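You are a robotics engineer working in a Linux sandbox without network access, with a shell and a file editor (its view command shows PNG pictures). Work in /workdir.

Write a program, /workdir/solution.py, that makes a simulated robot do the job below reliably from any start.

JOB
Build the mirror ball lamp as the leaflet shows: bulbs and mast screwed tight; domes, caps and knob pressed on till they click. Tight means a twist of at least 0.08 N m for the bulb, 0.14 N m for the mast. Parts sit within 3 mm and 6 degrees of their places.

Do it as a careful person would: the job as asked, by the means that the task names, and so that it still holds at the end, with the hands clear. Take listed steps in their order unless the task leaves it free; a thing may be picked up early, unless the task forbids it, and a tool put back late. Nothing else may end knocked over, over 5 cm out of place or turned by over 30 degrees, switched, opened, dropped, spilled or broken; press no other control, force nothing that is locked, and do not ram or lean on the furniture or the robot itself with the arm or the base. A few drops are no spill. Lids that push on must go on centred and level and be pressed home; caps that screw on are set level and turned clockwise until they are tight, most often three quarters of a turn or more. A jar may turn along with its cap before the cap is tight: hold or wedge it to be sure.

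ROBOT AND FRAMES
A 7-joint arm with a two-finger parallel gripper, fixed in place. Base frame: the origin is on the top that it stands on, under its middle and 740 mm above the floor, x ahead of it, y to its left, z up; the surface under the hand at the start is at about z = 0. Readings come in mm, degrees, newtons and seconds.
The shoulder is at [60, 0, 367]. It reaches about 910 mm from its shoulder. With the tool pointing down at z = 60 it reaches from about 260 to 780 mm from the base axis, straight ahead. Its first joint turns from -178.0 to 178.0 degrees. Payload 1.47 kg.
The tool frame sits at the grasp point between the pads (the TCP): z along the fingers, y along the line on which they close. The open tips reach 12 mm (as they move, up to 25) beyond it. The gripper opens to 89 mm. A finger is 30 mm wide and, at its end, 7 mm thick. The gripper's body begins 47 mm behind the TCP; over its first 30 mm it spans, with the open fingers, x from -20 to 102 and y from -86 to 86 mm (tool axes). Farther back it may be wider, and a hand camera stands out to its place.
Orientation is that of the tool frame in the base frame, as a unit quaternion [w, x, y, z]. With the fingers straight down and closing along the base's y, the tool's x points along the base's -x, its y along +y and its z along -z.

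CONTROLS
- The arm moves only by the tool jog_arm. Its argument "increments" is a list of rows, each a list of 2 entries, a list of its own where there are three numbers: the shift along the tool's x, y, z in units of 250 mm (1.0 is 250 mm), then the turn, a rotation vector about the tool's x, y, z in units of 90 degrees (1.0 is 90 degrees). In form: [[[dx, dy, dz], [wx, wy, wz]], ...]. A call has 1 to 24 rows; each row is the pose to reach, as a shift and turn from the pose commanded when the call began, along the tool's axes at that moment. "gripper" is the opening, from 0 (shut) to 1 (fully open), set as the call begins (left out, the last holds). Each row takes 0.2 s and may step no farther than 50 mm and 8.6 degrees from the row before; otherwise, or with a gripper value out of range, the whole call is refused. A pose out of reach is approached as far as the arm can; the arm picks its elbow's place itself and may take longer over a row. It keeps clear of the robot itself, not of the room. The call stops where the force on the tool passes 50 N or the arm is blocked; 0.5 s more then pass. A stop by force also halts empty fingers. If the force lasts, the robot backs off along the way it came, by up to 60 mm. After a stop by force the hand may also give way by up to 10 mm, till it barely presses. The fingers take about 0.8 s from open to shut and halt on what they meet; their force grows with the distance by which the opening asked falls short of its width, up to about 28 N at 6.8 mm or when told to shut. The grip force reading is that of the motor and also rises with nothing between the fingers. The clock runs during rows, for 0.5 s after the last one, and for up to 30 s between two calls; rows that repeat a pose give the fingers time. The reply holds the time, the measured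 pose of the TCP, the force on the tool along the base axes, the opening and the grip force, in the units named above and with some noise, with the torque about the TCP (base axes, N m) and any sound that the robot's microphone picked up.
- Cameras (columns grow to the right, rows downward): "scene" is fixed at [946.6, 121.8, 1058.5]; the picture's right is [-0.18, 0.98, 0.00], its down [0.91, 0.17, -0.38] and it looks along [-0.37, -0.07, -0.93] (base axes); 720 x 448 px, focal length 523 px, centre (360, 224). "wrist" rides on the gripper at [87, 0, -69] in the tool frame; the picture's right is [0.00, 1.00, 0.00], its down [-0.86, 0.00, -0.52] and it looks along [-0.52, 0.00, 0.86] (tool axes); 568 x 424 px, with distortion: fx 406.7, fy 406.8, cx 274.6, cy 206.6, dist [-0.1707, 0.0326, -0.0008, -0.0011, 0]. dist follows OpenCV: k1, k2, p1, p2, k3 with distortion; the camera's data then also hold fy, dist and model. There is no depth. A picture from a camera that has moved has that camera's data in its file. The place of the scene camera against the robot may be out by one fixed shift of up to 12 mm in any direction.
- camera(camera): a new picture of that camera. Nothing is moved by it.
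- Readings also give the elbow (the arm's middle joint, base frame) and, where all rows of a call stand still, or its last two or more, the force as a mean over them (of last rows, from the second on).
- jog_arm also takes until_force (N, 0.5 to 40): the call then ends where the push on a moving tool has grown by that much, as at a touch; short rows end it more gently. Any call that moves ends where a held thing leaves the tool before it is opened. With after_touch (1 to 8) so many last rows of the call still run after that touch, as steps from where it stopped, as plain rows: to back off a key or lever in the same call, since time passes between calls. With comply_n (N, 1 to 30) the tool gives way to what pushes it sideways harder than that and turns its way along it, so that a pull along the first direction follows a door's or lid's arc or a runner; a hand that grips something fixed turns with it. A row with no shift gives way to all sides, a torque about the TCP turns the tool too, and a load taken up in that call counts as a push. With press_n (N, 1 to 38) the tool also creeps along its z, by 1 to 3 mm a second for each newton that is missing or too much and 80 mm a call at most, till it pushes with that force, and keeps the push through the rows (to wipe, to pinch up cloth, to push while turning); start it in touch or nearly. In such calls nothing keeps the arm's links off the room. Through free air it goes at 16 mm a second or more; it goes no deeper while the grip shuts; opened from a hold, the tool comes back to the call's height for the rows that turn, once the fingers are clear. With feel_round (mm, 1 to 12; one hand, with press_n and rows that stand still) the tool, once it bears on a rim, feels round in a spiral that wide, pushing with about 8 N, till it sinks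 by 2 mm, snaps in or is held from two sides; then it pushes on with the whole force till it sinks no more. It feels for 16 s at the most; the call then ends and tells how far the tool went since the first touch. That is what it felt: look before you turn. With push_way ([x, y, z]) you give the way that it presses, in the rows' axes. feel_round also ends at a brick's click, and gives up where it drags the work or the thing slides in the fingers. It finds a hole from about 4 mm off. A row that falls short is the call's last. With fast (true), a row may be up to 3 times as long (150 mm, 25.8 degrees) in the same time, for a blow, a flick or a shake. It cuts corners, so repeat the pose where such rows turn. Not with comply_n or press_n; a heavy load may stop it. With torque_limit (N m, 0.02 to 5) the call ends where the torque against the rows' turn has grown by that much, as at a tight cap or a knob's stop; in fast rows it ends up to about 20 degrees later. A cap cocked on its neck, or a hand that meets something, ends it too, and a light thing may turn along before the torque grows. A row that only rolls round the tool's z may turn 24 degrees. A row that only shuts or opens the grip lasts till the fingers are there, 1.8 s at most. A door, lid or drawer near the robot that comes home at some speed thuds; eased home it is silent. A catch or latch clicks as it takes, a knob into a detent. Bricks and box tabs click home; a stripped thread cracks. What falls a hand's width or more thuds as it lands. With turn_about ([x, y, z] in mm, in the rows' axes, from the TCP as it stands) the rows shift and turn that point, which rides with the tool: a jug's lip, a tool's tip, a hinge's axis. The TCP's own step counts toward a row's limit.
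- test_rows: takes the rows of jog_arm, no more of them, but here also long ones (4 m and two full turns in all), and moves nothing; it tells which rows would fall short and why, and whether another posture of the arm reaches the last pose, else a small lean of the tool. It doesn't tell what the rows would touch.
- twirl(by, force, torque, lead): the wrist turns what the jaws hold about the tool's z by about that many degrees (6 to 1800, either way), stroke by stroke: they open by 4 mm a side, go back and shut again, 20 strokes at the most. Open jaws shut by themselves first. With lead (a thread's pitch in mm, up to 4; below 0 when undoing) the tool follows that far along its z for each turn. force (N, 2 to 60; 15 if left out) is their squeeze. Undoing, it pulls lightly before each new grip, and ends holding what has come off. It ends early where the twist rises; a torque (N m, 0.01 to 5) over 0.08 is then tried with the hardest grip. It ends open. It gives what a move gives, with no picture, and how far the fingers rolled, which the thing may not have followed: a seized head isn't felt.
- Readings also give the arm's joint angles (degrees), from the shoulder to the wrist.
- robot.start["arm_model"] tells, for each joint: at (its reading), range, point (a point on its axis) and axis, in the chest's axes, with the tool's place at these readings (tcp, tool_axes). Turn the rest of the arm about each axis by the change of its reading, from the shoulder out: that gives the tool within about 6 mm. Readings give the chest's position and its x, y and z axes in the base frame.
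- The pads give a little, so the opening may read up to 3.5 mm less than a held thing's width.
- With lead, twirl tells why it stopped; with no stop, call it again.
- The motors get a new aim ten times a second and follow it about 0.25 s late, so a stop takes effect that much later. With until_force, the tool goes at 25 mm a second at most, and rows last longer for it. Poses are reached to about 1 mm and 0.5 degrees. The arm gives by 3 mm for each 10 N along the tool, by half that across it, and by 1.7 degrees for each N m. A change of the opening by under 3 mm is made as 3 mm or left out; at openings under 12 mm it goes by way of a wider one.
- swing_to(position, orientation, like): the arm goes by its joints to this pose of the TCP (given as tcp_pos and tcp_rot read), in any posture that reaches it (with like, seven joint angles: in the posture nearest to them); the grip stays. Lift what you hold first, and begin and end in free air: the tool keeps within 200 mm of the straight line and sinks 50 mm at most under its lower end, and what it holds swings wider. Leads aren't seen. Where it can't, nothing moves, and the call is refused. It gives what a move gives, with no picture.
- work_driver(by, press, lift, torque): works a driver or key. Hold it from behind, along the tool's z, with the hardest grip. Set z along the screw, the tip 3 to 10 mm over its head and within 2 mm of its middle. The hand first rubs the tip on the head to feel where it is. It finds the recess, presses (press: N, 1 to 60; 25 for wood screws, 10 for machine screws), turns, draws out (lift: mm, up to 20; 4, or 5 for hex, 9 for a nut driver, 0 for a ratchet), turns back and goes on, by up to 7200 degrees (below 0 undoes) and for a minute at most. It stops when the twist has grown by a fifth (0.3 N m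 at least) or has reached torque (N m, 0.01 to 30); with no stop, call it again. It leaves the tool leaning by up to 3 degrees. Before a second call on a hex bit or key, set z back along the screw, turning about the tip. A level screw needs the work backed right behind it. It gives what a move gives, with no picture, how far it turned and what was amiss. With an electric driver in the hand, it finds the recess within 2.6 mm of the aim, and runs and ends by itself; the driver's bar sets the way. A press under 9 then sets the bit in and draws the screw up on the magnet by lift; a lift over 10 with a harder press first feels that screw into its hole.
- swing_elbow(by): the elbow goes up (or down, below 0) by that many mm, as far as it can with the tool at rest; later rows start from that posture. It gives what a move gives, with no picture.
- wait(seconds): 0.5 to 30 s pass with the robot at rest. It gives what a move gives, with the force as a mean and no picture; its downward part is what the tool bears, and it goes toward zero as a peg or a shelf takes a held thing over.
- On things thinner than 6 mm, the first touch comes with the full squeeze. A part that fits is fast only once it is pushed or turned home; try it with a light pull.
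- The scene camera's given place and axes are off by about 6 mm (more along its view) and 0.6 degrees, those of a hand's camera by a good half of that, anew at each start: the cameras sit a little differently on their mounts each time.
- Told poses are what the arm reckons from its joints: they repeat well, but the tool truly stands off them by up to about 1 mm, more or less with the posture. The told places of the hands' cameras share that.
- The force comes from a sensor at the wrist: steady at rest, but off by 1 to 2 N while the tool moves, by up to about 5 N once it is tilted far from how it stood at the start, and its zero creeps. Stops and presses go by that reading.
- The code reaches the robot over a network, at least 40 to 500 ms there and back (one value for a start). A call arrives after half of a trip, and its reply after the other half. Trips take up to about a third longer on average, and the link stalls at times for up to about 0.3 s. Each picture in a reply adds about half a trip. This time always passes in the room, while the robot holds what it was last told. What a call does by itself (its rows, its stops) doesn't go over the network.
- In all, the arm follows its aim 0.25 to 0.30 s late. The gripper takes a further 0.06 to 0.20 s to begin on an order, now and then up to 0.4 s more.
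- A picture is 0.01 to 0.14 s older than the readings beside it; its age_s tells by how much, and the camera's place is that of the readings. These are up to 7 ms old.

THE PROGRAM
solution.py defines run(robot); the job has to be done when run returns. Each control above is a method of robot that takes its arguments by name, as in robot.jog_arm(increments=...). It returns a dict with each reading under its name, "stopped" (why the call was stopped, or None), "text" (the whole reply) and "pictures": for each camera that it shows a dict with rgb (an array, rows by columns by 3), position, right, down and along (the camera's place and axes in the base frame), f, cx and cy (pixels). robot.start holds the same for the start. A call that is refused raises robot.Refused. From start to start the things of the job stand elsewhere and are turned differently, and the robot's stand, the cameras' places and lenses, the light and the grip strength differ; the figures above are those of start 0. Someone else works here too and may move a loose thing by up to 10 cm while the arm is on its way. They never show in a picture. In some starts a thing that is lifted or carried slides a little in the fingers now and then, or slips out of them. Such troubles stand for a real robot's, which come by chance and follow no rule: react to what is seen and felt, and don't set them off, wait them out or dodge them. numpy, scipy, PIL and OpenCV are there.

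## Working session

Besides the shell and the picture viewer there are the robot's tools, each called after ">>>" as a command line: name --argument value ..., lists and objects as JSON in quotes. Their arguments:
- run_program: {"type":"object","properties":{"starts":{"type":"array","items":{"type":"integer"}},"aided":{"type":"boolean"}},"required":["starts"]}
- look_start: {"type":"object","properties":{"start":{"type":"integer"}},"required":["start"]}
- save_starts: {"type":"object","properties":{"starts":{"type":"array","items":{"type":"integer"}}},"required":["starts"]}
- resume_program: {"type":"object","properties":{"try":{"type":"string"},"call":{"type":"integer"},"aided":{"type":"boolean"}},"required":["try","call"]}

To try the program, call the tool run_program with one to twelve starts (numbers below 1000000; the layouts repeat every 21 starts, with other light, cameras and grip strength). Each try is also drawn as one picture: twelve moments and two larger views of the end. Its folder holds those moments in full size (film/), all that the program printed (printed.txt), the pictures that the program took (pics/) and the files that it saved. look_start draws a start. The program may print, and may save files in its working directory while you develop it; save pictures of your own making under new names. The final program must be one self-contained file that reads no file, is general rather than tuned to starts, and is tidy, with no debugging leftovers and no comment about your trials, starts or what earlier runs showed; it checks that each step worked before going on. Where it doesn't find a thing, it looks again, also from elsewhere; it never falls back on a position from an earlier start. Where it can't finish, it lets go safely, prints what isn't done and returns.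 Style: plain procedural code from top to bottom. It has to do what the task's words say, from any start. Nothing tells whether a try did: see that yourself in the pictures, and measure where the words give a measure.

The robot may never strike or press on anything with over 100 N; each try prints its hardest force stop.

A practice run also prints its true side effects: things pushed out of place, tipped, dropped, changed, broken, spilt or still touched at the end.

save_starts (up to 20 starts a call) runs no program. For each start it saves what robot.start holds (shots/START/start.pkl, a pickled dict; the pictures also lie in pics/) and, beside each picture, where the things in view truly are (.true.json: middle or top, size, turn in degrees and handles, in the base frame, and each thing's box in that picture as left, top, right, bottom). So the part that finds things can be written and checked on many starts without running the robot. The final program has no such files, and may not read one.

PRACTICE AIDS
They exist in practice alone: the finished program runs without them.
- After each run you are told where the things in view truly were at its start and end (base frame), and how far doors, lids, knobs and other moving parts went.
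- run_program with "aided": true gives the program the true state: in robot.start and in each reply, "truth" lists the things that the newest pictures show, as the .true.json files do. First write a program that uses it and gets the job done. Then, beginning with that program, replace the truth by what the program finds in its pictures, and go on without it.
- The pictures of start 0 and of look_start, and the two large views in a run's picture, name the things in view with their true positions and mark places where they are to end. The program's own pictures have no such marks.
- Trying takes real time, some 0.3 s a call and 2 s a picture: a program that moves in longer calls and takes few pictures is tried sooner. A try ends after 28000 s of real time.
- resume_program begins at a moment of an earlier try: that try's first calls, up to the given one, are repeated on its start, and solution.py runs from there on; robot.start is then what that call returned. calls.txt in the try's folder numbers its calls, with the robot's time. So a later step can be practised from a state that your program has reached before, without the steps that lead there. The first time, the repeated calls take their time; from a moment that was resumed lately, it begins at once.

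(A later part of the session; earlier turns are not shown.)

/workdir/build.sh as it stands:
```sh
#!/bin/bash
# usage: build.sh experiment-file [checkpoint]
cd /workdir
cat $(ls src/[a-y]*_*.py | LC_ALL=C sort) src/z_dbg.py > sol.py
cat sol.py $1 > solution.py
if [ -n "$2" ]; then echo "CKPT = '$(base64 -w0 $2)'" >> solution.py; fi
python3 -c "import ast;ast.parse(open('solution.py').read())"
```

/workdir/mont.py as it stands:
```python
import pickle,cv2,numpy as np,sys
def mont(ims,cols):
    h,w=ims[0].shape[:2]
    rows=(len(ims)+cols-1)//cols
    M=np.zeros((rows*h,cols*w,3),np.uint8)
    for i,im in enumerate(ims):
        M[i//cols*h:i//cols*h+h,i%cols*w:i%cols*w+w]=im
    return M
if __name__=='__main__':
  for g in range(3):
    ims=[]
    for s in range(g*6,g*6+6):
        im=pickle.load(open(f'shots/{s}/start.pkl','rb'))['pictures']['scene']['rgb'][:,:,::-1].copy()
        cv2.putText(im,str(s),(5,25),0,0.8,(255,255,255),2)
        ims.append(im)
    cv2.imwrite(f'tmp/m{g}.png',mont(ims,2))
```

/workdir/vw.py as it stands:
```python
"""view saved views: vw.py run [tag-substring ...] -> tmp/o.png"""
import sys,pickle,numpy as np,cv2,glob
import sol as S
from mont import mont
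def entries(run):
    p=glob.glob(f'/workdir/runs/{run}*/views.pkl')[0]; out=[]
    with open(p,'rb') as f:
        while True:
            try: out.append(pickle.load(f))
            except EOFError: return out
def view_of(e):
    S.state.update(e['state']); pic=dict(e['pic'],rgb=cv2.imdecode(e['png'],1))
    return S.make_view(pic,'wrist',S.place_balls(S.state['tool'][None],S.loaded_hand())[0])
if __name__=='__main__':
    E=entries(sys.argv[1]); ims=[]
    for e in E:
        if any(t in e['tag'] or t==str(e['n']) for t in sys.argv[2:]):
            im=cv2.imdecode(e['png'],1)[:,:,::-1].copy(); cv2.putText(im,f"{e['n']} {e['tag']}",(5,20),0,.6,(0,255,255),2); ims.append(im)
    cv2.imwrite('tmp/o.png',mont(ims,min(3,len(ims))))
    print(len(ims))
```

>>> resume_program --try "028_start82" --call 551

```text
start 82: the program ran to its end; ended at 1402 s after 88 calls; force stops 0; side effects: none; picture: runs/029_start82/film.png
truly, at the start (base frame, mm): lamp base middle [419.0, 219.0, 33.0], turned 47.0 degrees; reflector middle [492.0, -79.0, 8.0], turned 19.0 degrees; reflector middle [267.0, -48.0, 8.0], turned 58.0 degrees; reflector middle [332.0, 86.0, 8.0], turned 118.0 degrees; reflector middle [330.0, -80.0, 8.0], turned -99.0 degrees; fuse middle [629.0, 170.0, 21.0], turned 45.0 degrees; collar middle [388.0, 392.0, 7.0], turned -161.0 degrees; mirror ball middle [530.0, 563.0, 45.0], turned 21.0 degrees; bulb middle [391.0, 34.0, 13.0], turned 145.0 degrees; red dome middle [230.0, 179.0, 25.0], turned 142.0 degrees; bulb middle [282.0, 48.0, 13.0], turned -41.0 degrees; yellow dome middle [604.0, 445.0, 25.0], turned -150.0 degrees; bulb middle [715.0, 246.0, 13.0], turned -161.0 degrees; green dome middle [207.0, 10.0, 25.0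], turned 25.0 degrees; bulb middle [636.0, 236.0, 13.0], turned -48.0 degrees; blue dome middle [291.0, -160.0, 25.0], turned 34.0 degrees
truly, at the end (base frame, mm): lamp base middle [419.0, 217.0, 33.0], turned 47.0 degrees; reflector middle [507.0, 231.0, 56.0], turned 80.0 degrees; reflector middle [412.0, 128.0, 56.0], turned 91.0 degrees; collar middle [388.0, 392.0, 7.0], turned -161.0 degrees; mirror ball middle [530.0, 563.0, 45.0], turned 21.0 degrees; bulb middle [412.0, 128.0, 77.0], turned 139.0 degrees; red dome middle [230.0, 179.0, 25.0], turned 142.0 degrees; yellow dome middle [604.0, 445.0, 25.0], turned -150.0 degrees; bulb middle [507.0, 231.0, 77.0], turned 167.0 degrees; green dome middle [427.0, 306.0, 78.0], turned 36.0 degrees; blue dome middle [331.0, 203.0, 78.0], turned 106.0 degrees; fuse cap middle [369.0, 263.0, 62.0], turned 100.0 degrees; speed knob middle [469.0, 171.0, 53.0], turned -61.0 degrees; mast middle [419.0, 217.0, 128.0], turned 1.0 degrees; tip cap middle [467.0, 89.0, 9.0], turned -4.0 degrees; leaflet middle [218.0, 430.0, 133.0], turned 48.0 degrees
green dome: the green dome is not where it was
The lamp is built.
```

```bash
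cd /workdir && cut -c1-190 runs/029_start82/dbg.txt; python3 vw.py 029_start82 pre put
```

```text
552|1250    . z 140.8 F [1.6,2.2,-0.7] T [-0.23,0.18,0.22] w 51.2 {'taken': ''}
552|1250 checkpoint before 13 green dome
556|1254 assign green dome [0.27,0.24]
558|1257 lamp [-0.1,-2.0,0.7] edges 0.62 share 0.55 3
564|1269 assign green dome [0.32]
564|1269 ===== green dome c4.4/sl10/tilt11/o18 430.5
568|1281 refit green dome [1.8,-0.9,0.9] turn 9.4 score 0.08 of 0.32 err -
568|1281 TROUBLE the green dome is not where it was
568|1281 checkpoint trouble
572|1286 assign green dome []
574|1288 lamp [-0.25,0.38,-0.32] edges 0.84 share 0.52 1
580|1300 assign green dome [0.59]
583|1304 refit green dome [-3.5,3.8,7.4] turn 162.4 score 0.88 of 0.59 err -
583|1304 ===== green dome NONE 488.3
583|1304 rearrange c5.7/sl-60/tilt14/o14 (0,0,14,np.float64(50.0),0.0)
586|1317 refit green dome [-1.4,1.0,-4.3] turn 1.3 score 0.86 of 0.59 err -
591|1326 grip green dome 50.0 expected 50.0 F [-5.0,-0.5,5.7]
592|1327 carry 1.4
595|1332 held green dome foot [1.5,2.2,6.1] turn 0.15 [0.34,0.52,0.49,0.49,0.47,0.84,0.23,0.23] err -
598|1339    . z 32.4 F [0.6,2.0,-0.4] T [-0.31,0.08,0.04] w 50.0 {'stopped': 'row 16: touch'}
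598|1339 put green dome [0.15,0.16,-0.77] [0.1,0.1,1.0]
600|1343 ===== green dome c5.5/sl-40/tilt50/o18 373.7
604|1350 refit green dome [-2.1,1.2,-0.0] turn 2.0 score 0.33 of 0.59 err -
609|1360 grip green dome 49.6 expected 50.0 F [0.6,2.8,-1.1]
610|1361 carry 2.8
613|1367 lamp [1.3,0.7,-0.2] edges 0.97 share 0.09 1
613|1367 held green dome foot [0.1,0.2,-1.6] turn 0.24 [1.1,1.0,0.9,0.5,0.8,0.9,0.4,0.5] err -
616|1374    . z 95.4 F [1.1,1.6,0.8] T [-0.25,0.22,0.17] w 49.6 {'stopped': 'row 20: touch'}
616|1374 down [68.9,55.4,41.7] [-0.4,-0.4,1.4]
617|1377 press 15 [68.9,55.7,41.3] [-5.3,-4.9,15.3]
624|1384 pull 3.3 [0.0,-0.3,-0.2] fast False
625|1386    . z 93.9 F [-6.7,-5.5,24.5] T [-0.53,0.51,0.17] w 49.6 {'heard': 'snap'}
625|1386 press 24 [68.5,56.0,40.4] [-8.2,-7.5,25.1]
634|1395 pull 0.1 [2.5,2.5,-5.2] fast True
638|1399 lamp [-1.0,-0.8,-0.4] edges 0.98 share 0.12 1
638|1399 seated green dome [0.35,0.04,-0.02] [0.9,0.76,1.0] err -
638|1399 checkpoint end
9
```

View /workdir/tmp/o.png

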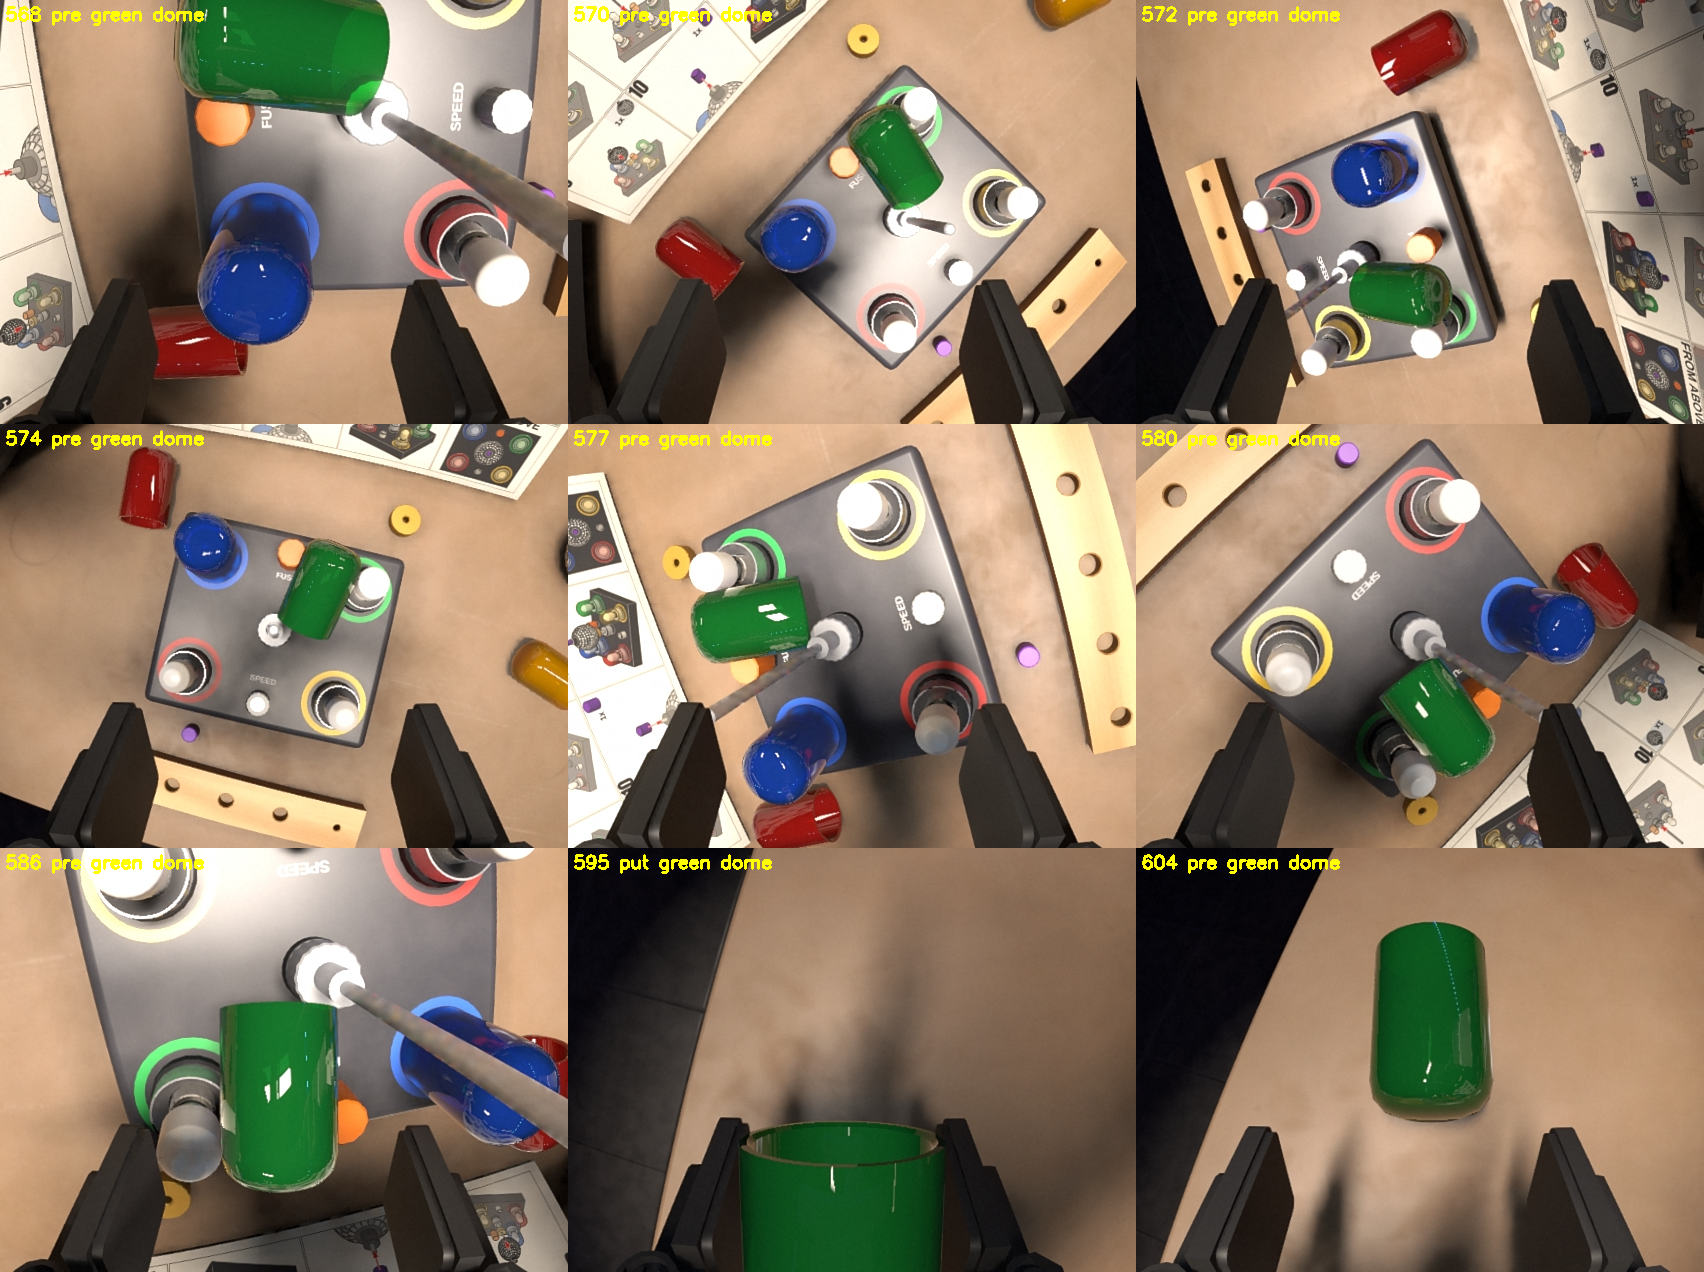

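```bash
cd /workdir && ./build.sh empty.py && wc -l solution.py src/*.py && ls runs | tail -5
```

```text
  2330 solution.py
    88 src/a_head.py
   102 src/b_parts.py
   122 src/c_arm.py
   107 src/c_room.py
   357 src/d_pictures.py
   213 src/e_finding.py
   173 src/f_motion.py
   261 src/g_looking.py
   226 src/h_planning.py
   221 src/i_handling.py
   132 src/ib_raking.py
   266 src/j_building.py
    62 src/z_dbg.py
  4660 total
028_start81
028_start82
028_start83
028_start88
029_start82
```

```bash
cd /workdir && cat src/i_handling.py
```

```text
# ---------------------------------------------------------------- taking, holding and setting down

def mask_before(view, point, skip):
    """The mask of the hand and of the things that stand between the camera and this point."""
    eye = view["pose"][:3, 3]
    nearer = [thing for thing in obstacles(skip)
              if np.linalg.norm(apply(thing["pose"], bounds_of(thing["kind"])[0]) - eye) < np.linalg.norm(point - eye)]
    return view["hidden"] | silhouettes(view, nearer)


def refit_rack(view, fuse):
    """Fits the rack anew to this picture. Tells whether it is seen about where it was, with the fuse in it."""
    rack = state["rack"]["pose"]
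    hidden = mask_before(view, rack[:3, 3], [state["rack"], fuse])
    rack = fit_pose([view], "rack", rack, [3, 3, 0.7, 0.1, 0.1, 1], pose(rack[:3, 3]), 7, [hidden])
    dbg('rack', (rack - state["rack"]["pose"])[:3, 3], np.array(likeness(view, "rack", rack, hidden)))  # DBG
    if likeness(view, "rack", rack, hidden)[0] < 0.4:
        return False
    state["rack"]["pose"] = rack
    place_fuse()
    fitted = fit_pose([view], "fuse", fuse["pose"], [0.7, 0.7, 0.7, 2, 2, 0.01], None, 4, [hidden])
    dbg('fuse', (fitted - fuse["pose"])[:3, 3], np.array(likeness(view, "fuse", fitted, hidden)))  # DBG
    fuse["racked"] = likeness(view, "fuse", fitted, hidden)[0] > 0.15
    return fuse["racked"]


def refit(view, thing, either_way=False):
    """Fits a part that lies loose anew to this picture. Tells whether it is seen about where it was."""
    kind = thing["kind"]
    hidden = mask_before(view, middle_of(kind, thing["pose"]), [thing])
    frame, score = fit_resting([view], [hidden], kind, thing["pose"], either_way)
    dbg('refit', kind, middle_of(kind, frame) - middle_of(kind, thing["pose"]), 'turn', angle_between(frame[:3, 2], thing["pose"][:3, 2]), 'score', score, 'of', thing["match"], 'err', dbg_error(kind, frame))  # DBG
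    expected = 0.3 if PARTS[kind].get("glossy") else thing["match"]
    if score < (0.77 - 0.12 * thing["doubts"]) * expected:
        thing["doubts"] = min(thing["doubts"] + 1, 3)
        return False
    thing["pose"] = frame
    return True


def tell_ends(robot, thing):
    """Looks straight down on a part that lies on its side, which shows best which end is which."""
    DBG['tag'] = 'ends ' + thing['kind']  # DBG
    if not refit(look_at(robot, middle_of(thing["kind"], thing["pose"]), 230, (0, 12, 25)), thing, True):
        lose(thing)
        raise Trouble(f"the {thing['kind']} is not where it was")
    thing["ends_known"] = True


def refit_held(view):
    """Measures how the held part sits between the fingers. Gives how far its foot is from where it was thought."""
    kind, before = state["held"]["kind"], view["tool"] @ state["in_hand"]
    pivot = pose(grip_point(kind, before), view["tool"][:3, :3])
    wide = radius_of(kind) > state["width"] / 2 + 4
    hidden = cover(view, place_balls(view["tool"][None], hand_balls(state["width"]))[0]) & wide
    down = -UP @ view["tool"][:3, :3] * [1, 0, 1]
    frame = fit_pose([view], kind, before, [2, 0.5, 2, 0.5, 0.7, 0.5], pivot, 8, [hidden])
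    fits = [(likeness(view, kind, frame, hidden)[0] + 0.12, frame)]
    for slide, swung in ((0, 0), (5, 0), (10, 0), (2, -10), (2, 10), (2, -25), (2, 25)):
        guess = nudged(pivot, np.r_[slide * down, 0, swung, 0])
        frame = fit_pose([view], kind, guess @ inverse(pivot) @ before, [3, 0.5, 3, 0.7, 4, 0.7], guess, 12, [hidden])
        fits.append((likeness(view, kind, frame, hidden)[0] - abs(swung) / 400, frame))
    edges, frame = max(fits, key=lambda fit: fit[0])
    sight, moved = unit(pivot[:3, 3] - view["pose"][:3, 3]), grip_point(kind, frame) - pivot[:3, 3]
    frame = shifted(frame, -sight * (moved @ sight) * ramp(np.linalg.norm(np.cross(moved, sight)), 4, 1.5))
    dbg('held', kind, 'foot', (frame - before)[:3, 3], 'turn', angle_between(frame[:3, 2], before[:3, 2]), np.array([f[0] for f in fits]), 'err', dbg_error(kind, frame))  # DBG
    if edges < 0.4:
        raise Trouble(f"the {kind} does not sit between the fingers as it should")
    state["in_hand"] = inverse(view["tool"]) @ frame
    return np.linalg.norm((frame - before)[:3, 3])


def seated_match(view, kind, seat):
    """How well the picture shows such a part at this seat on the lamp."""
    frame = state["lamp"]["pose"] @ seat
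    hidden = mask_before(view, middle_of(kind, frame), [state["lamp"], seated(kind, seat[:2, 3])])
    fitted = fit_pose([view], kind, frame, [0.7, 0.7, 0.7, 1, 1, 0.01], None, 4, [hidden])
    edges, colour, share = likeness(view, kind, fitted, hidden)
    dbg('seated', kind, (fitted - frame)[:3, 3], np.array([edges, colour, share]), 'err', dbg_error(kind, frame))  # DBG
    return edges * ramp(colour, 0, 0.3) * ramp(share, 0.15, 0.35) * (np.linalg.norm((fitted - frame)[:3, 3]) < 3)


def seen_seated(robot, kind, seat):
    """Whether such a part is at this seat on the lamp, seen from here or else from two other sides."""
    DBG['tag'] = 'after ' + kind  # DBG
    views = [take_view(robot)]
    while True:
        if refit_lamp(views[-1]) is False:
            find_lamp(robot)
        if seated_match(views[-1], kind, seat) > (0.35 if kind == "fuse" else 0.45):
            return True
        if len(views) == 3:
            return False
        views.append(look_at(robot, middle_of(kind, state["lamp"]["pose"] @ seat), 220, (20, 35), views))


def check_seated(robot, thing):
    if not seen_seated(robot, thing["kind"], thing["seat"]):
        lose(thing)
        raise Trouble(f"the {thing['kind']} is not seen in its place")


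def draw_back(robot):
    jog(robot, shifted(state["tool"], -BACK * state["tool"][:3, 2]), step=15)


def reach_in(robot, target):
    """Brings the open fingers round a part, gently."""
    settle(robot, shifted(target, -30 * target[:3, 2]), 0.5)
    if jog(robot, target, step=5, until_force=6)["stopped"] and np.linalg.norm((state["tool"] - target)[:3, 3]) > 2:
        raise Trouble("the fingers met something on their way to the part")


def approach(robot, thing, behind):
    """Takes the hand to this posture behind a part, and makes sure that the part is still there."""
    travel(robot, behind)
    before, tool = thing["pose"], state["tool"]
    DBG['tag'] = 'pre ' + thing['kind']  # DBG
    if thing["seat"] is not None:
        check_seated(robot, thing)
    elif not (refit_rack if thing["racked"] else refit)(take_view(robot), thing):
        find_rack(robot) if thing["racked"] else lose(thing)
        raise Trouble(f"the {thing['kind']} is not where it was")
    if np.linalg.norm(grip_point(thing["kind"], thing["pose"]) - grip_point(thing["kind"], before)) > 7:
        raise Trouble(f"the {thing['kind']} lies otherwise than it seemed")
    if np.abs(state["tool"] - tool).max() > 1:
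        travel(robot, behind)


def grasp(robot, plan):
    """Shuts the fingers on a part as planned. Gives the force and torque that were read just before."""
    thing, kind = plan["thing"], plan["thing"]["kind"]
    set_opening(robot, plan["opening"])
    approach(robot, thing, plan["behind"])
    target = thing["pose"] @ plan["grasp"]
    try:
        reach_in(robot, target)
        unloaded = rest(robot)
        set_opening(robot, 0)
        dbg('grip', kind, state["width"], 'expected', plan["width"], 'F', state["force"])  # DBG
        if abs(state["width"] - plan["width"]) > 3.6:
            set_opening(robot, plan["opening"])
            raise Trouble(f"the fingers did not close on the {kind}")
    except Trouble:
        draw_back(robot)
        state["shunned"].append(plan["behind"])
        if thing["seat"] is None and not thing["racked"]:
            lose(thing)
        raise
    state.update(held=thing, in_hand=inverse(state["tool"]) @ target @ inverse(plan["grip"]))
    state["in_hand"][1, 3] = inverse(plan["grip"])[1, 3]
    return unloaded


def take(robot, plan):
    """Takes a loose part as planned and lifts it."""
    grasp(robot, plan)
    plan["thing"]["racked"] = False
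    move(robot, shifted(state["tool"], plan["lift"]), step=15)


def aim(place):
    """The tool's pose that stands the held part at this place, with the least turn from how the tool is now."""
    part = state["tool"] @ state["in_hand"]
    return pose(place[:3, 3], swing_onto(part[:3, 2], place[:3, 2]) @ part[:3, :3]) @ inverse(state["in_hand"])


def rate_carry(places, lift):
    return rate_places(state["held"], inverse(state["in_hand"]), state["width"], shifted(places, UP * 2), lift)


def carry(robot, places, lift):
    """Carries the held part to this lift above the easiest of these places, and gives that place."""
    joints, costs = rate_carry(places, lift)
    costs += np.abs(joints[:, 1] - state["joints"]).max(axis=1) / 400
    dbg('carry', costs.min())  # DBG
    if not np.isfinite(costs.min()):
        raise Trouble(f"there is no way to set the {state['held']['kind']} down")
    travel(robot, joints[costs.argmin(), 1])
    return places[costs.argmin()]


def let_go(robot):
    """Opens the fingers and draws back."""
    state["held"] = None
    set_opening(robot, max(state["width"] + 11, 16))
    draw_back(robot)


def put_down(robot, places):
    """Sets the held part down on the table at one of these places."""
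    place = carry(robot, places, LIFT)
    DBG['tag'] = 'put ' + state['held']['kind']  # DBG
    try:
        refit_held(take_view(robot))
    except Trouble as trouble:
        print(trouble)
    unloaded = rest(robot)[0]
    if not jog(robot, aim(shifted(place, UP * 25)), step=5, until_force=6)["stopped"]:
        jog(robot, aim(shifted(place, -UP * 8)), step=2, until_force=5)
    ease(robot, unloaded, 1)
    thing = state["held"]
    dbg('put', thing['kind'], (thing["pose"] - place)[:3, 3], state["force"] - unloaded)  # DBG
    let_go(robot)
    thing["pose"] = shifted(place, (thing["pose"] - place)[:3, 3] * [1, 1, 0])


def put_aside(robot):
    """Frees the hand: the part goes to a free spot on the table, standing or lying as suits the grip.

    If neither does, it is let go from fingers that point straight down, as low over the table as can be.
    """
    thing = state["held"]
    rises = resting_rises(thing["kind"], True)[:1 if thing["kind"] in ("bulb", "mast") else 2]
    places = np.vstack([places_on_table(thing, rise) for rise in rises])
    if not np.isfinite(rate_carry(places, LIFT)[1].min()):
        height = loaded_hand()[:, 2:].sum(axis=1).max() + 1
        places = spun([pose(spot + UP * height, turn([0, 1, 0], 180)) for spot in free_spots(thing)]) @ state["in_hand"]
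    put_down(robot, places)
```

```bash
cd /workdir && cat src/f_motion.py src/j_building.py
```

```text
# ---------------------------------------------------------------- moving

FULL_OPENING = 89.0
JOINT_WEIGHTS = np.array([1, 1, 0.7, 0.8, 0.5, 0.5, 0.25])  # How much each joint's turn moves the hand.


def lose(thing):
    """Notes that the thing is no longer where it was, and where to look for it first."""
    thing.update(near=apply(thing["pose"], bounds_of(thing["kind"])[0]), pose=None, seat=None, racked=False)


def note(reply):
    """Keeps the readings of a reply. They also tell when a held part is gone."""
    w, x, y, z = reply["tcp_rot"]
    state.update(tool=pose(reply["tcp_pos"], Rotation.from_quat([x, y, z, w]).as_matrix()),
                 joints=np.array(reply["joint angles"], float), width=min(reply["width"], FULL_OPENING),
                 force=np.array(reply["ft_force"], float), torque=np.array(reply["ft_torque"], float))
    dbg_reply(reply)  # DBG
    thing = state["held"]
    if thing:
        thing["pose"] = state["tool"] @ state["in_hand"]
        if state["width"] < 1.2 or "left the tool" in str(reply["stopped"]):
            state["held"] = None
            lose(thing)
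            raise Trouble(f"the {thing['kind']} slipped out of the fingers")
    return reply


def rows_to(target, step):
    """Rows for jog_arm that lead straight to this pose."""
    move = inverse(state["tool"]) @ target
    shift, twist = move[:3, 3], turn_vector(move[:3, :3])
    count = int(max(np.linalg.norm(shift) / step, np.linalg.norm(twist) / 8)) + 1
    return [[(share * shift / 250).tolist(), (share * twist / 90).tolist()] for share in np.arange(1, count + 1) / count]


def jog(robot, target, step=30.0, hold=0, **options):
    """A straight move of the tool. hold: so many more rows stand still at the end."""
    state["swung"] = False
    for _ in range(8):
        rows = rows_to(target, step)
        reply = note(robot.jog_arm(increments=(rows + rows[-1:] * hold)[:24], **options))
        if len(rows) <= 24 or reply["stopped"]:
            break
    return reply


def move(robot, target, step=30.0, **options):
    """A straight move that is not meant to meet anything."""
    stopped = jog(robot, target, step, **options)["stopped"]
    if stopped:
        raise Trouble(f"a move was stopped: {stopped}")


def set_opening(robot, width):
    return note(robot.jog_arm(increments=[[[0, 0, 0], [0, 0, 0]]], gripper=float(np.clip(width / FULL_OPENING, 0, 1))))


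def settle(robot, target, within=0.3):
    """Moves warily to the pose, and again as long as the tool reads off it sideways."""
    for _ in range(4):
        move(robot, target, step=5, until_force=8)
        if np.linalg.norm((state["tool"] - target)[:2, 3]) < within:
            break


def rest(robot):
    """The force and the torque that the sensor reads while the tool stands still."""
    note(robot.wait(seconds=0.5))
    return state["force"], state["torque"]


def ease(robot, unloaded, push=0.0):
    """Gives way to the forces on the tool till it only pushes down by so much (below 0: pulls up)."""
    for _ in range(6):
        excess = state["force"] - unloaded - UP * push
        if np.abs(excess).max() < 1.8:
            break
        jog(robot, shifted(state["tool"], np.clip(excess * [0.13, 0.13, 0.3], -5, 5)), hold=1)


def swing(robot, joints, halvings=3):
    """Goes by the joints to this posture. A way that the robot refuses is halved.

    Only out of a posture that no swing has led to, a short piece is gone straight instead.
    """
    target = tool_poses(joints[None])[0]
    x, y, z, w = Rotation.from_matrix(target[:3, :3]).as_quat().tolist()
    try:
        reply = note(robot.swing_to(position=target[:3, 3].tolist(), orientation=[w, x, y, z], like=joints.tolist()))
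        state["swung"] = True
    except robot.Refused as refusal:
        dbg('swing refused', halvings, state["joints"], joints, refusal)  # DBG
        if halvings:
            swing(robot, (state["joints"] + joints) / 2, halvings - 1)
            return swing(robot, joints, halvings - 1)
        if state["swung"]:
            raise Trouble(f"the arm can't swing there: {refusal}") from refusal
        reply = jog(robot, target)
    if reply["stopped"]:
        raise Trouble(f"the arm was stopped on its way: {reply['stopped']}")


def leg_cost(start, end, gaps, caution):
    """The cost of going by the joints from one posture to another; infinite where that passes too near something.

    The room that is asked for grows from what the two ends have, by caution mm for each degree of the way.
    """
    sweep = np.abs(end - start) @ JOINT_WEIGHTS
    shares = np.linspace(0, 1, int(sweep / 3) + 4)
    first, last = np.minimum(gaps, 8 + 17 * caution) - 3
    needed = np.minimum(45, np.minimum(first + caution * sweep * shares, last + caution * sweep * (1 - shares)))
    return sweep + 40 if (posture_clearance(start + shares[:, None] * (end - start)) >= needed).all() else np.inf


def route(start, end, caution):
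    """Postures that lead clear of everything to the end posture, over higher ones where need be. None without a way."""
    ends = np.array([start, end])
    if np.isfinite(leg_cost(start, end, posture_clearance(ends), caution)):
        return [end]
    tools = tool_poses(ends)
    lifted = [shifted(tools, UP * height - tools[:, :3, 2] * back)
              for height, back in ((50, 0), (120, 0), (220, 0), (340, 0), (0, 70), (70, 70))]
    nodes, reached = solve_joints(np.vstack(lifted), np.tile(ends, (len(lifted), 1)), settle=0)
    hubs = [(q[0], -5, 0, 110, 0, 75, q[6]) for q in ends] + [(q[0], -10, 0, 85, 0, 70, q[6]) for q in ends]
    raised = [q - (0, shoulder, 0, elbow, 0, 0, 0) for q in ends
              for shoulder, elbow in ((15, 0), (35, 0), (0, 25), (20, 25), (40, 45))]
    nodes = np.vstack([nodes[reached], hubs, np.clip(raised, *state["joint_range"].T + [[5], [-5]])])
    nodes = np.vstack([ends, nodes[posture_clearance(nodes) > 20]])
    gaps = posture_clearance(nodes)
    costs = 40.0 + np.abs(nodes[:, None] - nodes) @ JOINT_WEIGHTS
    checked = set()
    while True:
        distances, before = dijkstra(costs, indices=0, return_predecessors=True)
        if not np.isfinite(distances[1]):
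            return None
        way = [1]
        while way[0]:
            way.insert(0, before[way[0]])
        legs = [leg for leg in zip(way, way[1:]) if leg not in checked]
        if not legs:
            return list(nodes[way[1:]])
        for i, j in legs:
            checked.add((i, j))
            costs[i, j] = leg_cost(nodes[i], nodes[j], gaps[[i, j]], caution)


def follow(robot, joints):
    """Goes by the joints to this posture, in pieces so short that the tool stays near a straight line."""
    start = state["joints"]
    tools = tool_poses(start + np.linspace(0, 1, 9)[:, None] * (joints - start))[:, :3, 3]
    bulge = np.linalg.norm(tools - np.linspace(tools[0], tools[-1], 9), axis=1).max()
    sink = min(tools[0, 2], tools[-1, 2]) - tools[:, 2].min()
    pieces = int(np.sqrt(max(bulge / 130, sink / 30))) + 1
    for share in np.arange(1, pieces + 1) / pieces:
        swing(robot, start + share * (joints - start))


def travel(robot, joints):
    """Takes the arm through free air to this posture."""
    way = route(state["joints"], joints, 1.0) or route(state["joints"], joints, 0.25)
    try:
        if not way:
            raise Trouble("there is no free way for the arm")
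        for goal in way:
            follow(robot, goal)
        if np.abs(state["tool"] - tool_poses(joints[None])[0])[:3, 3].max() > 15:
            raise Trouble("the arm did not get there")
    except Trouble:
        state["shunned"].append(joints)
        raise


# ---------------------------------------------------------------- setting parts on the lamp

SCREWED = ("bulb", "mast")
MAST_TWIST = 0.26  # N m, well over what counts as tight.


def fetch(robot, kind, spot):
    """Takes a part of this kind in a grip that serves to set it on the lamp."""
    for moves in range(5):
        if all(thing["pose"] is None for thing in loose(kind)):
            find_part(robot, loose(kind)[0])
        things = [thing for thing in loose(kind) if thing["pose"] is not None]
        reachable = [thing for thing in things if distance_out(thing) < OUT_OF_REACH]
        for thing in reachable:
            if not thing["ends_known"]:
                tell_ends(robot, thing)
        plan = cheapest(plan_grasp(thing, *places_on_lamp(kind, spot)) for thing in reachable)
        dbg('=====', kind, plan_text(plan), distance_out(things[0]))  # DBG
        easy = EASY + 6 * moves
        if plan["cost"] < easy or not rearrange(robot, reachable, plan["cost"] - 2, easy):
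            if plan is not NO_PLAN:
                return take(robot, plan)
            if distance_out(things[0]) > WITHIN_REACH and kind != "mast" and loose("mast"):
                rake_in(robot, things[0])
            elif not clear_round(robot, things[0]):
                break
    lose(things[0])
    raise Trouble(f"there is no way to take the {kind}")


def foot_height():
    return apply(inverse(state["lamp"]["pose"]), state["held"]["pose"][:3, 3])[2]


def press(robot, force, **options):
    """Pushes straight down with this force."""
    way = (-UP @ state["tool"][:3, :3]).tolist()
    return note(robot.jog_arm(increments=[[[0, 0, 0], [0, 0, 0]]] * 8, press_n=force, push_way=way, **options))


def holds_fast(robot, unloaded):
    """Tries the held part with a light pull. Tells whether the lamp holds it."""
    ease(robot, unloaded, 1)
    height = foot_height()
    for _ in range(10):
        if foot_height() > height + 3 or (state["force"] - unloaded)[2] < -3:
            break
        jog(robot, shifted(state["tool"], UP * 0.8), hold=1)
    fast = (state["force"] - unloaded)[2] < -3
    dbg('pull', foot_height() - height, state["force"] - unloaded, 'fast', fast)  # DBG
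    ease(robot, unloaded)
    return fast


def lower(robot, unloaded):
    """Lowers the held part onto its place, feeling for the way where it meets a rim. Tells whether it went on."""
    meets, low, end = PARTS[state["held"]["kind"]]["way"]
    bottom, felt = low - 6 * (low < end + 10), False
    for _ in range(8):
        height = foot_height()
        stopped = jog(robot, shifted(state["tool"], UP * (bottom - height)), step=2 if meets < low + 30 else 4,
                      until_force=6)["stopped"]
        ease(robot, unloaded, 2 * bool(stopped))
        dbg('down', foot(), state["force"] - unloaded)  # DBG
        if not stopped or foot_height() < low + 2:
            break
        if foot_height() > height - 1:
            if felt:
                break
            if foot_height() < low + 7 and holds_fast(robot, unloaded):
                return True
            felt = press(robot, 8, feel_round=4)
            ease(robot, unloaded, 2)
            dbg('felt', foot(), state["force"] - unloaded)  # DBG
    return foot_height() < low + min(meets - low, 12) / 2


def click(robot, unloaded):
    """Presses the held part on, harder and harder, till a light pull shows that it is fast."""
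    for force in (15, 24, 33):
        press(robot, force)
        dbg('press', force, foot(), state["force"] - unloaded)  # DBG
        if holds_fast(robot, unloaded):
            return True
    return False


def leave_on_lamp(robot, spot, height):
    """Lets the held part go, and notes it as sitting at this height."""
    thing = state["held"]
    let_go(robot)
    thing["seat"] = pose([*spot, height])
    set_lamp(state["lamp"]["pose"])


def hover(robot, spot):
    """Brings the held part close over its place, with the lamp and the part's seat in the fingers freshly measured."""
    kind, looked = state["held"]["kind"], False
    for _ in range(5):
        carry(robot, *places_on_lamp(kind, spot))
        DBG['tag'] = 'hover ' + kind  # DBG
        view = take_view(robot)
        seen = refit_lamp(view)
        if seen is False or seen is None and not looked:
            find_lamp(robot)
            looked = True
        elif refit_held(view) < 6:
            return settle(robot, aim(state["lamp"]["pose"] @ pose([*spot, PARTS[kind]["way"][0] + 7])))
    raise Trouble(f"the {kind} can't be brought over its place")


def set_on(robot, spot):
    """Carries the held part to the lamp, sets it on its place and lets it go."""
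    kind = state["held"]["kind"]
    meets, low, end = PARTS[kind]["way"]
    for _ in range(3):
        hover(robot, spot)
        unloaded = rest(robot)[0]
        if lower(robot, unloaded) and (not PARTS[kind].get("clicks") or click(robot, unloaded)):
            break
        lifted = shifted(state["tool"], UP * (meets + 30 - foot_height()))
        if jog(robot, lifted, step=2 if meets < low + 30 else 4, until_force=6)["stopped"] and holds_fast(robot, unloaded):
            break
    else:
        raise Trouble(f"the {kind} does not go on")
    leave_on_lamp(robot, spot, low if kind in SCREWED else end)


def press_again(robot, thing):
    """Takes a part that sits on its place and presses it till it is fast."""
    plan = plan_grasp(thing, spun(thing["pose"]), LIFT)
    if plan is NO_PLAN:
        raise Trouble(f"there is no way to press the {thing['kind']} on")
    fast = click(robot, grasp(robot, plan)[0])
    leave_on_lamp(robot, thing["seat"][:2, 3], thing["seat"][2, 3])
    if not fast:
        raise Trouble(f"the {thing['kind']} does not click")


def twirl_from_above(robot, thing, height, **options):
    """Takes a loosely set part from above, with the finger tips at this height of it, and screws it in."""
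    width = 2 * radius_of(thing["kind"], height + 3)
    grasps = spun(pose([0, 0, height + tip_depth(width)], turn([0, 1, 0], 180)))
    joints, costs = rate(thing["pose"] @ grasps, width, width + 14, obstacles([thing]), UP * 40)
    if not np.isfinite(costs.min()):
        raise Trouble(f"there is no way to turn the {thing['kind']}")
    best = (costs + np.abs(joints[:, 2] - state["joints"]).max(axis=1) / 400).argmin()
    set_opening(robot, width + 14)
    approach(robot, thing, joints[best, 2])
    try:
        reach_in(robot, thing["pose"] @ grasps[best])
        top = state["tool"][2, 3]  # DBG
        reply = note(robot.twirl(**options))
        dbg('twirled', top - state["tool"][2, 3])  # DBG
    finally:
        draw_back(robot)
    thing["seat"][2, 3] = PARTS[thing["kind"]]["way"][2]
    set_lamp(state["lamp"]["pose"])
    return reply


def screw_bulb(robot, bulb):
    reply = twirl_from_above(robot, bulb, 28.5, by=1800, force=15, torque=0.2, lead=3)
    if "torque asked for" not in str(reply["stopped"]):
        raise Trouble("the bulb did not become tight")


def tighten_nut(robot, mast):
    """One stroke on the mast's nut, in small steps that feel the twist. Tells whether it became tight."""
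    plan = plan_grasp(mast, spun(mast["pose"]), LIFT, MAST_NUT)
    dbg('nut', plan_text(plan))  # DBG
    if plan is NO_PLAN:
        raise Trouble("there is no way to take the mast's nut")
    force, torque = grasp(robot, plan)
    twist, axis = 0.0, mast["pose"][:3, 3]
    for _ in range(14):
        ahead = pose(axis, turn(UP, -8)) @ pose(-axis) @ state["tool"]
        if twist > MAST_TWIST or clearance(place_balls(ahead[None], hand_balls(plan["width"] + 11)), obstacles())[0] < 2:
            break
        row = [[0, 0, 0], (-UP @ state["tool"][:3, :3] * 3 / 90).tolist()]
        note(robot.jog_arm(increments=[row] * 3, turn_about=apply(inverse(state["tool"]), axis).tolist()))
        twist = (state["torque"] - torque + np.cross((state["tool"][:3, 3] - axis) / 1000, state["force"] - force))[2]
        dbg('twist', twist, state["force"] - force)  # DBG
    leave_on_lamp(robot, STUD, mast["seat"][2, 3])
    return twist > MAST_TWIST


def screw_mast(robot, mast):
    """Runs the mast down by its rod, then tightens it by its nut."""
    twirl_from_above(robot, mast, 135, by=1440, force=15, lead=1)
    if not any(tighten_nut(robot, mast) for _ in range(3)):
        raise Trouble("the mast did not become tight")


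def recover(robot, thing, spot):
    """Looks for a part that was lost: first on its place, if it was lost near there."""
    kind = thing["kind"]
    if np.linalg.norm((thing["near"] - apply(state["lamp"]["pose"], [*spot, 0]))[:2]) < 40 and not seated(kind, spot):
        for height in PARTS[kind]["way"][2:0:-1][:1 + (kind in SCREWED)]:
            if seen_seated(robot, kind, pose([*spot, height])):
                thing["seat"] = pose([*spot, height])
                return set_lamp(state["lamp"]["pose"])
    find_part(robot, thing)


def do_step(robot, kind, spot):
    """One step of the leaflet. After a trouble it frees the hand, looks again and goes on from where things are."""
    state["shunned"] = []
    dbg_checkpoint(f'before {state.get("done", 0)} {kind}')  # DBG
    for _ in range(14):
        try:
            if thing := state["held"]:
                put_aside(robot)
                lose(thing)
            for thing in loose(kind):
                if thing["pose"] is None and thing["near"] is not None:
                    recover(robot, thing, spot)
            if not seated(kind, spot):
                fetch(robot, kind, spot)
                set_on(robot, spot)
            elif PARTS[kind].get("clicks"):
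                press_again(robot, seated(kind, spot))
            if kind in SCREWED:
                (screw_bulb if kind == "bulb" else screw_mast)(robot, seated(kind, spot))
            check_seated(robot, seated(kind, spot))
            return True
        except (Trouble, robot.Refused) as trouble:
            print(f"{kind}: {trouble}")
            dbg('TROUBLE', trouble)  # DBG
            dbg_checkpoint('trouble')  # DBG
    return False


def stand_clear(robot):
    """Sets down what is still in the hand, straight below if there is no other way, and takes the hand away."""
    try:
        if state["held"]:
            put_aside(robot)
    except (Trouble, robot.Refused) as trouble:
        print(trouble)
    try:
        if state["held"]:
            jog(robot, shifted(state["tool"], -UP * state["tool"][2, 3]), step=5, until_force=5)
            let_go(robot)
        if state["lamp"]["pose"] is not None:
            look_at(robot, apply(state["lamp"]["pose"], UP * 100), 400)
    except (Trouble, robot.Refused) as trouble:
        print(trouble)


def run(robot):
    robot = Counting(robot)  # DBG
    begin(robot) if not dbg_restore(robot) else note(robot.start)  # DBG:    begin(robot)
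    done = state.get("done", 0)  # DBG:    done = 0
    try:
        explore(robot) if 'CKPT' not in globals() else None  # DBG:        explore(robot)
        while done < len(STEPS) and do_step(robot, *STEPS[done]):
            done += 1
            state["done"] = done  # DBG
    except (Trouble, robot.Refused) as trouble:
        print(trouble)
    dbg_checkpoint('end')  # DBG
    stand_clear(robot)
    print("Not done: " + ", ".join(kind for kind, _ in STEPS[done:]) if STEPS[done:] else "The lamp is built.")
```

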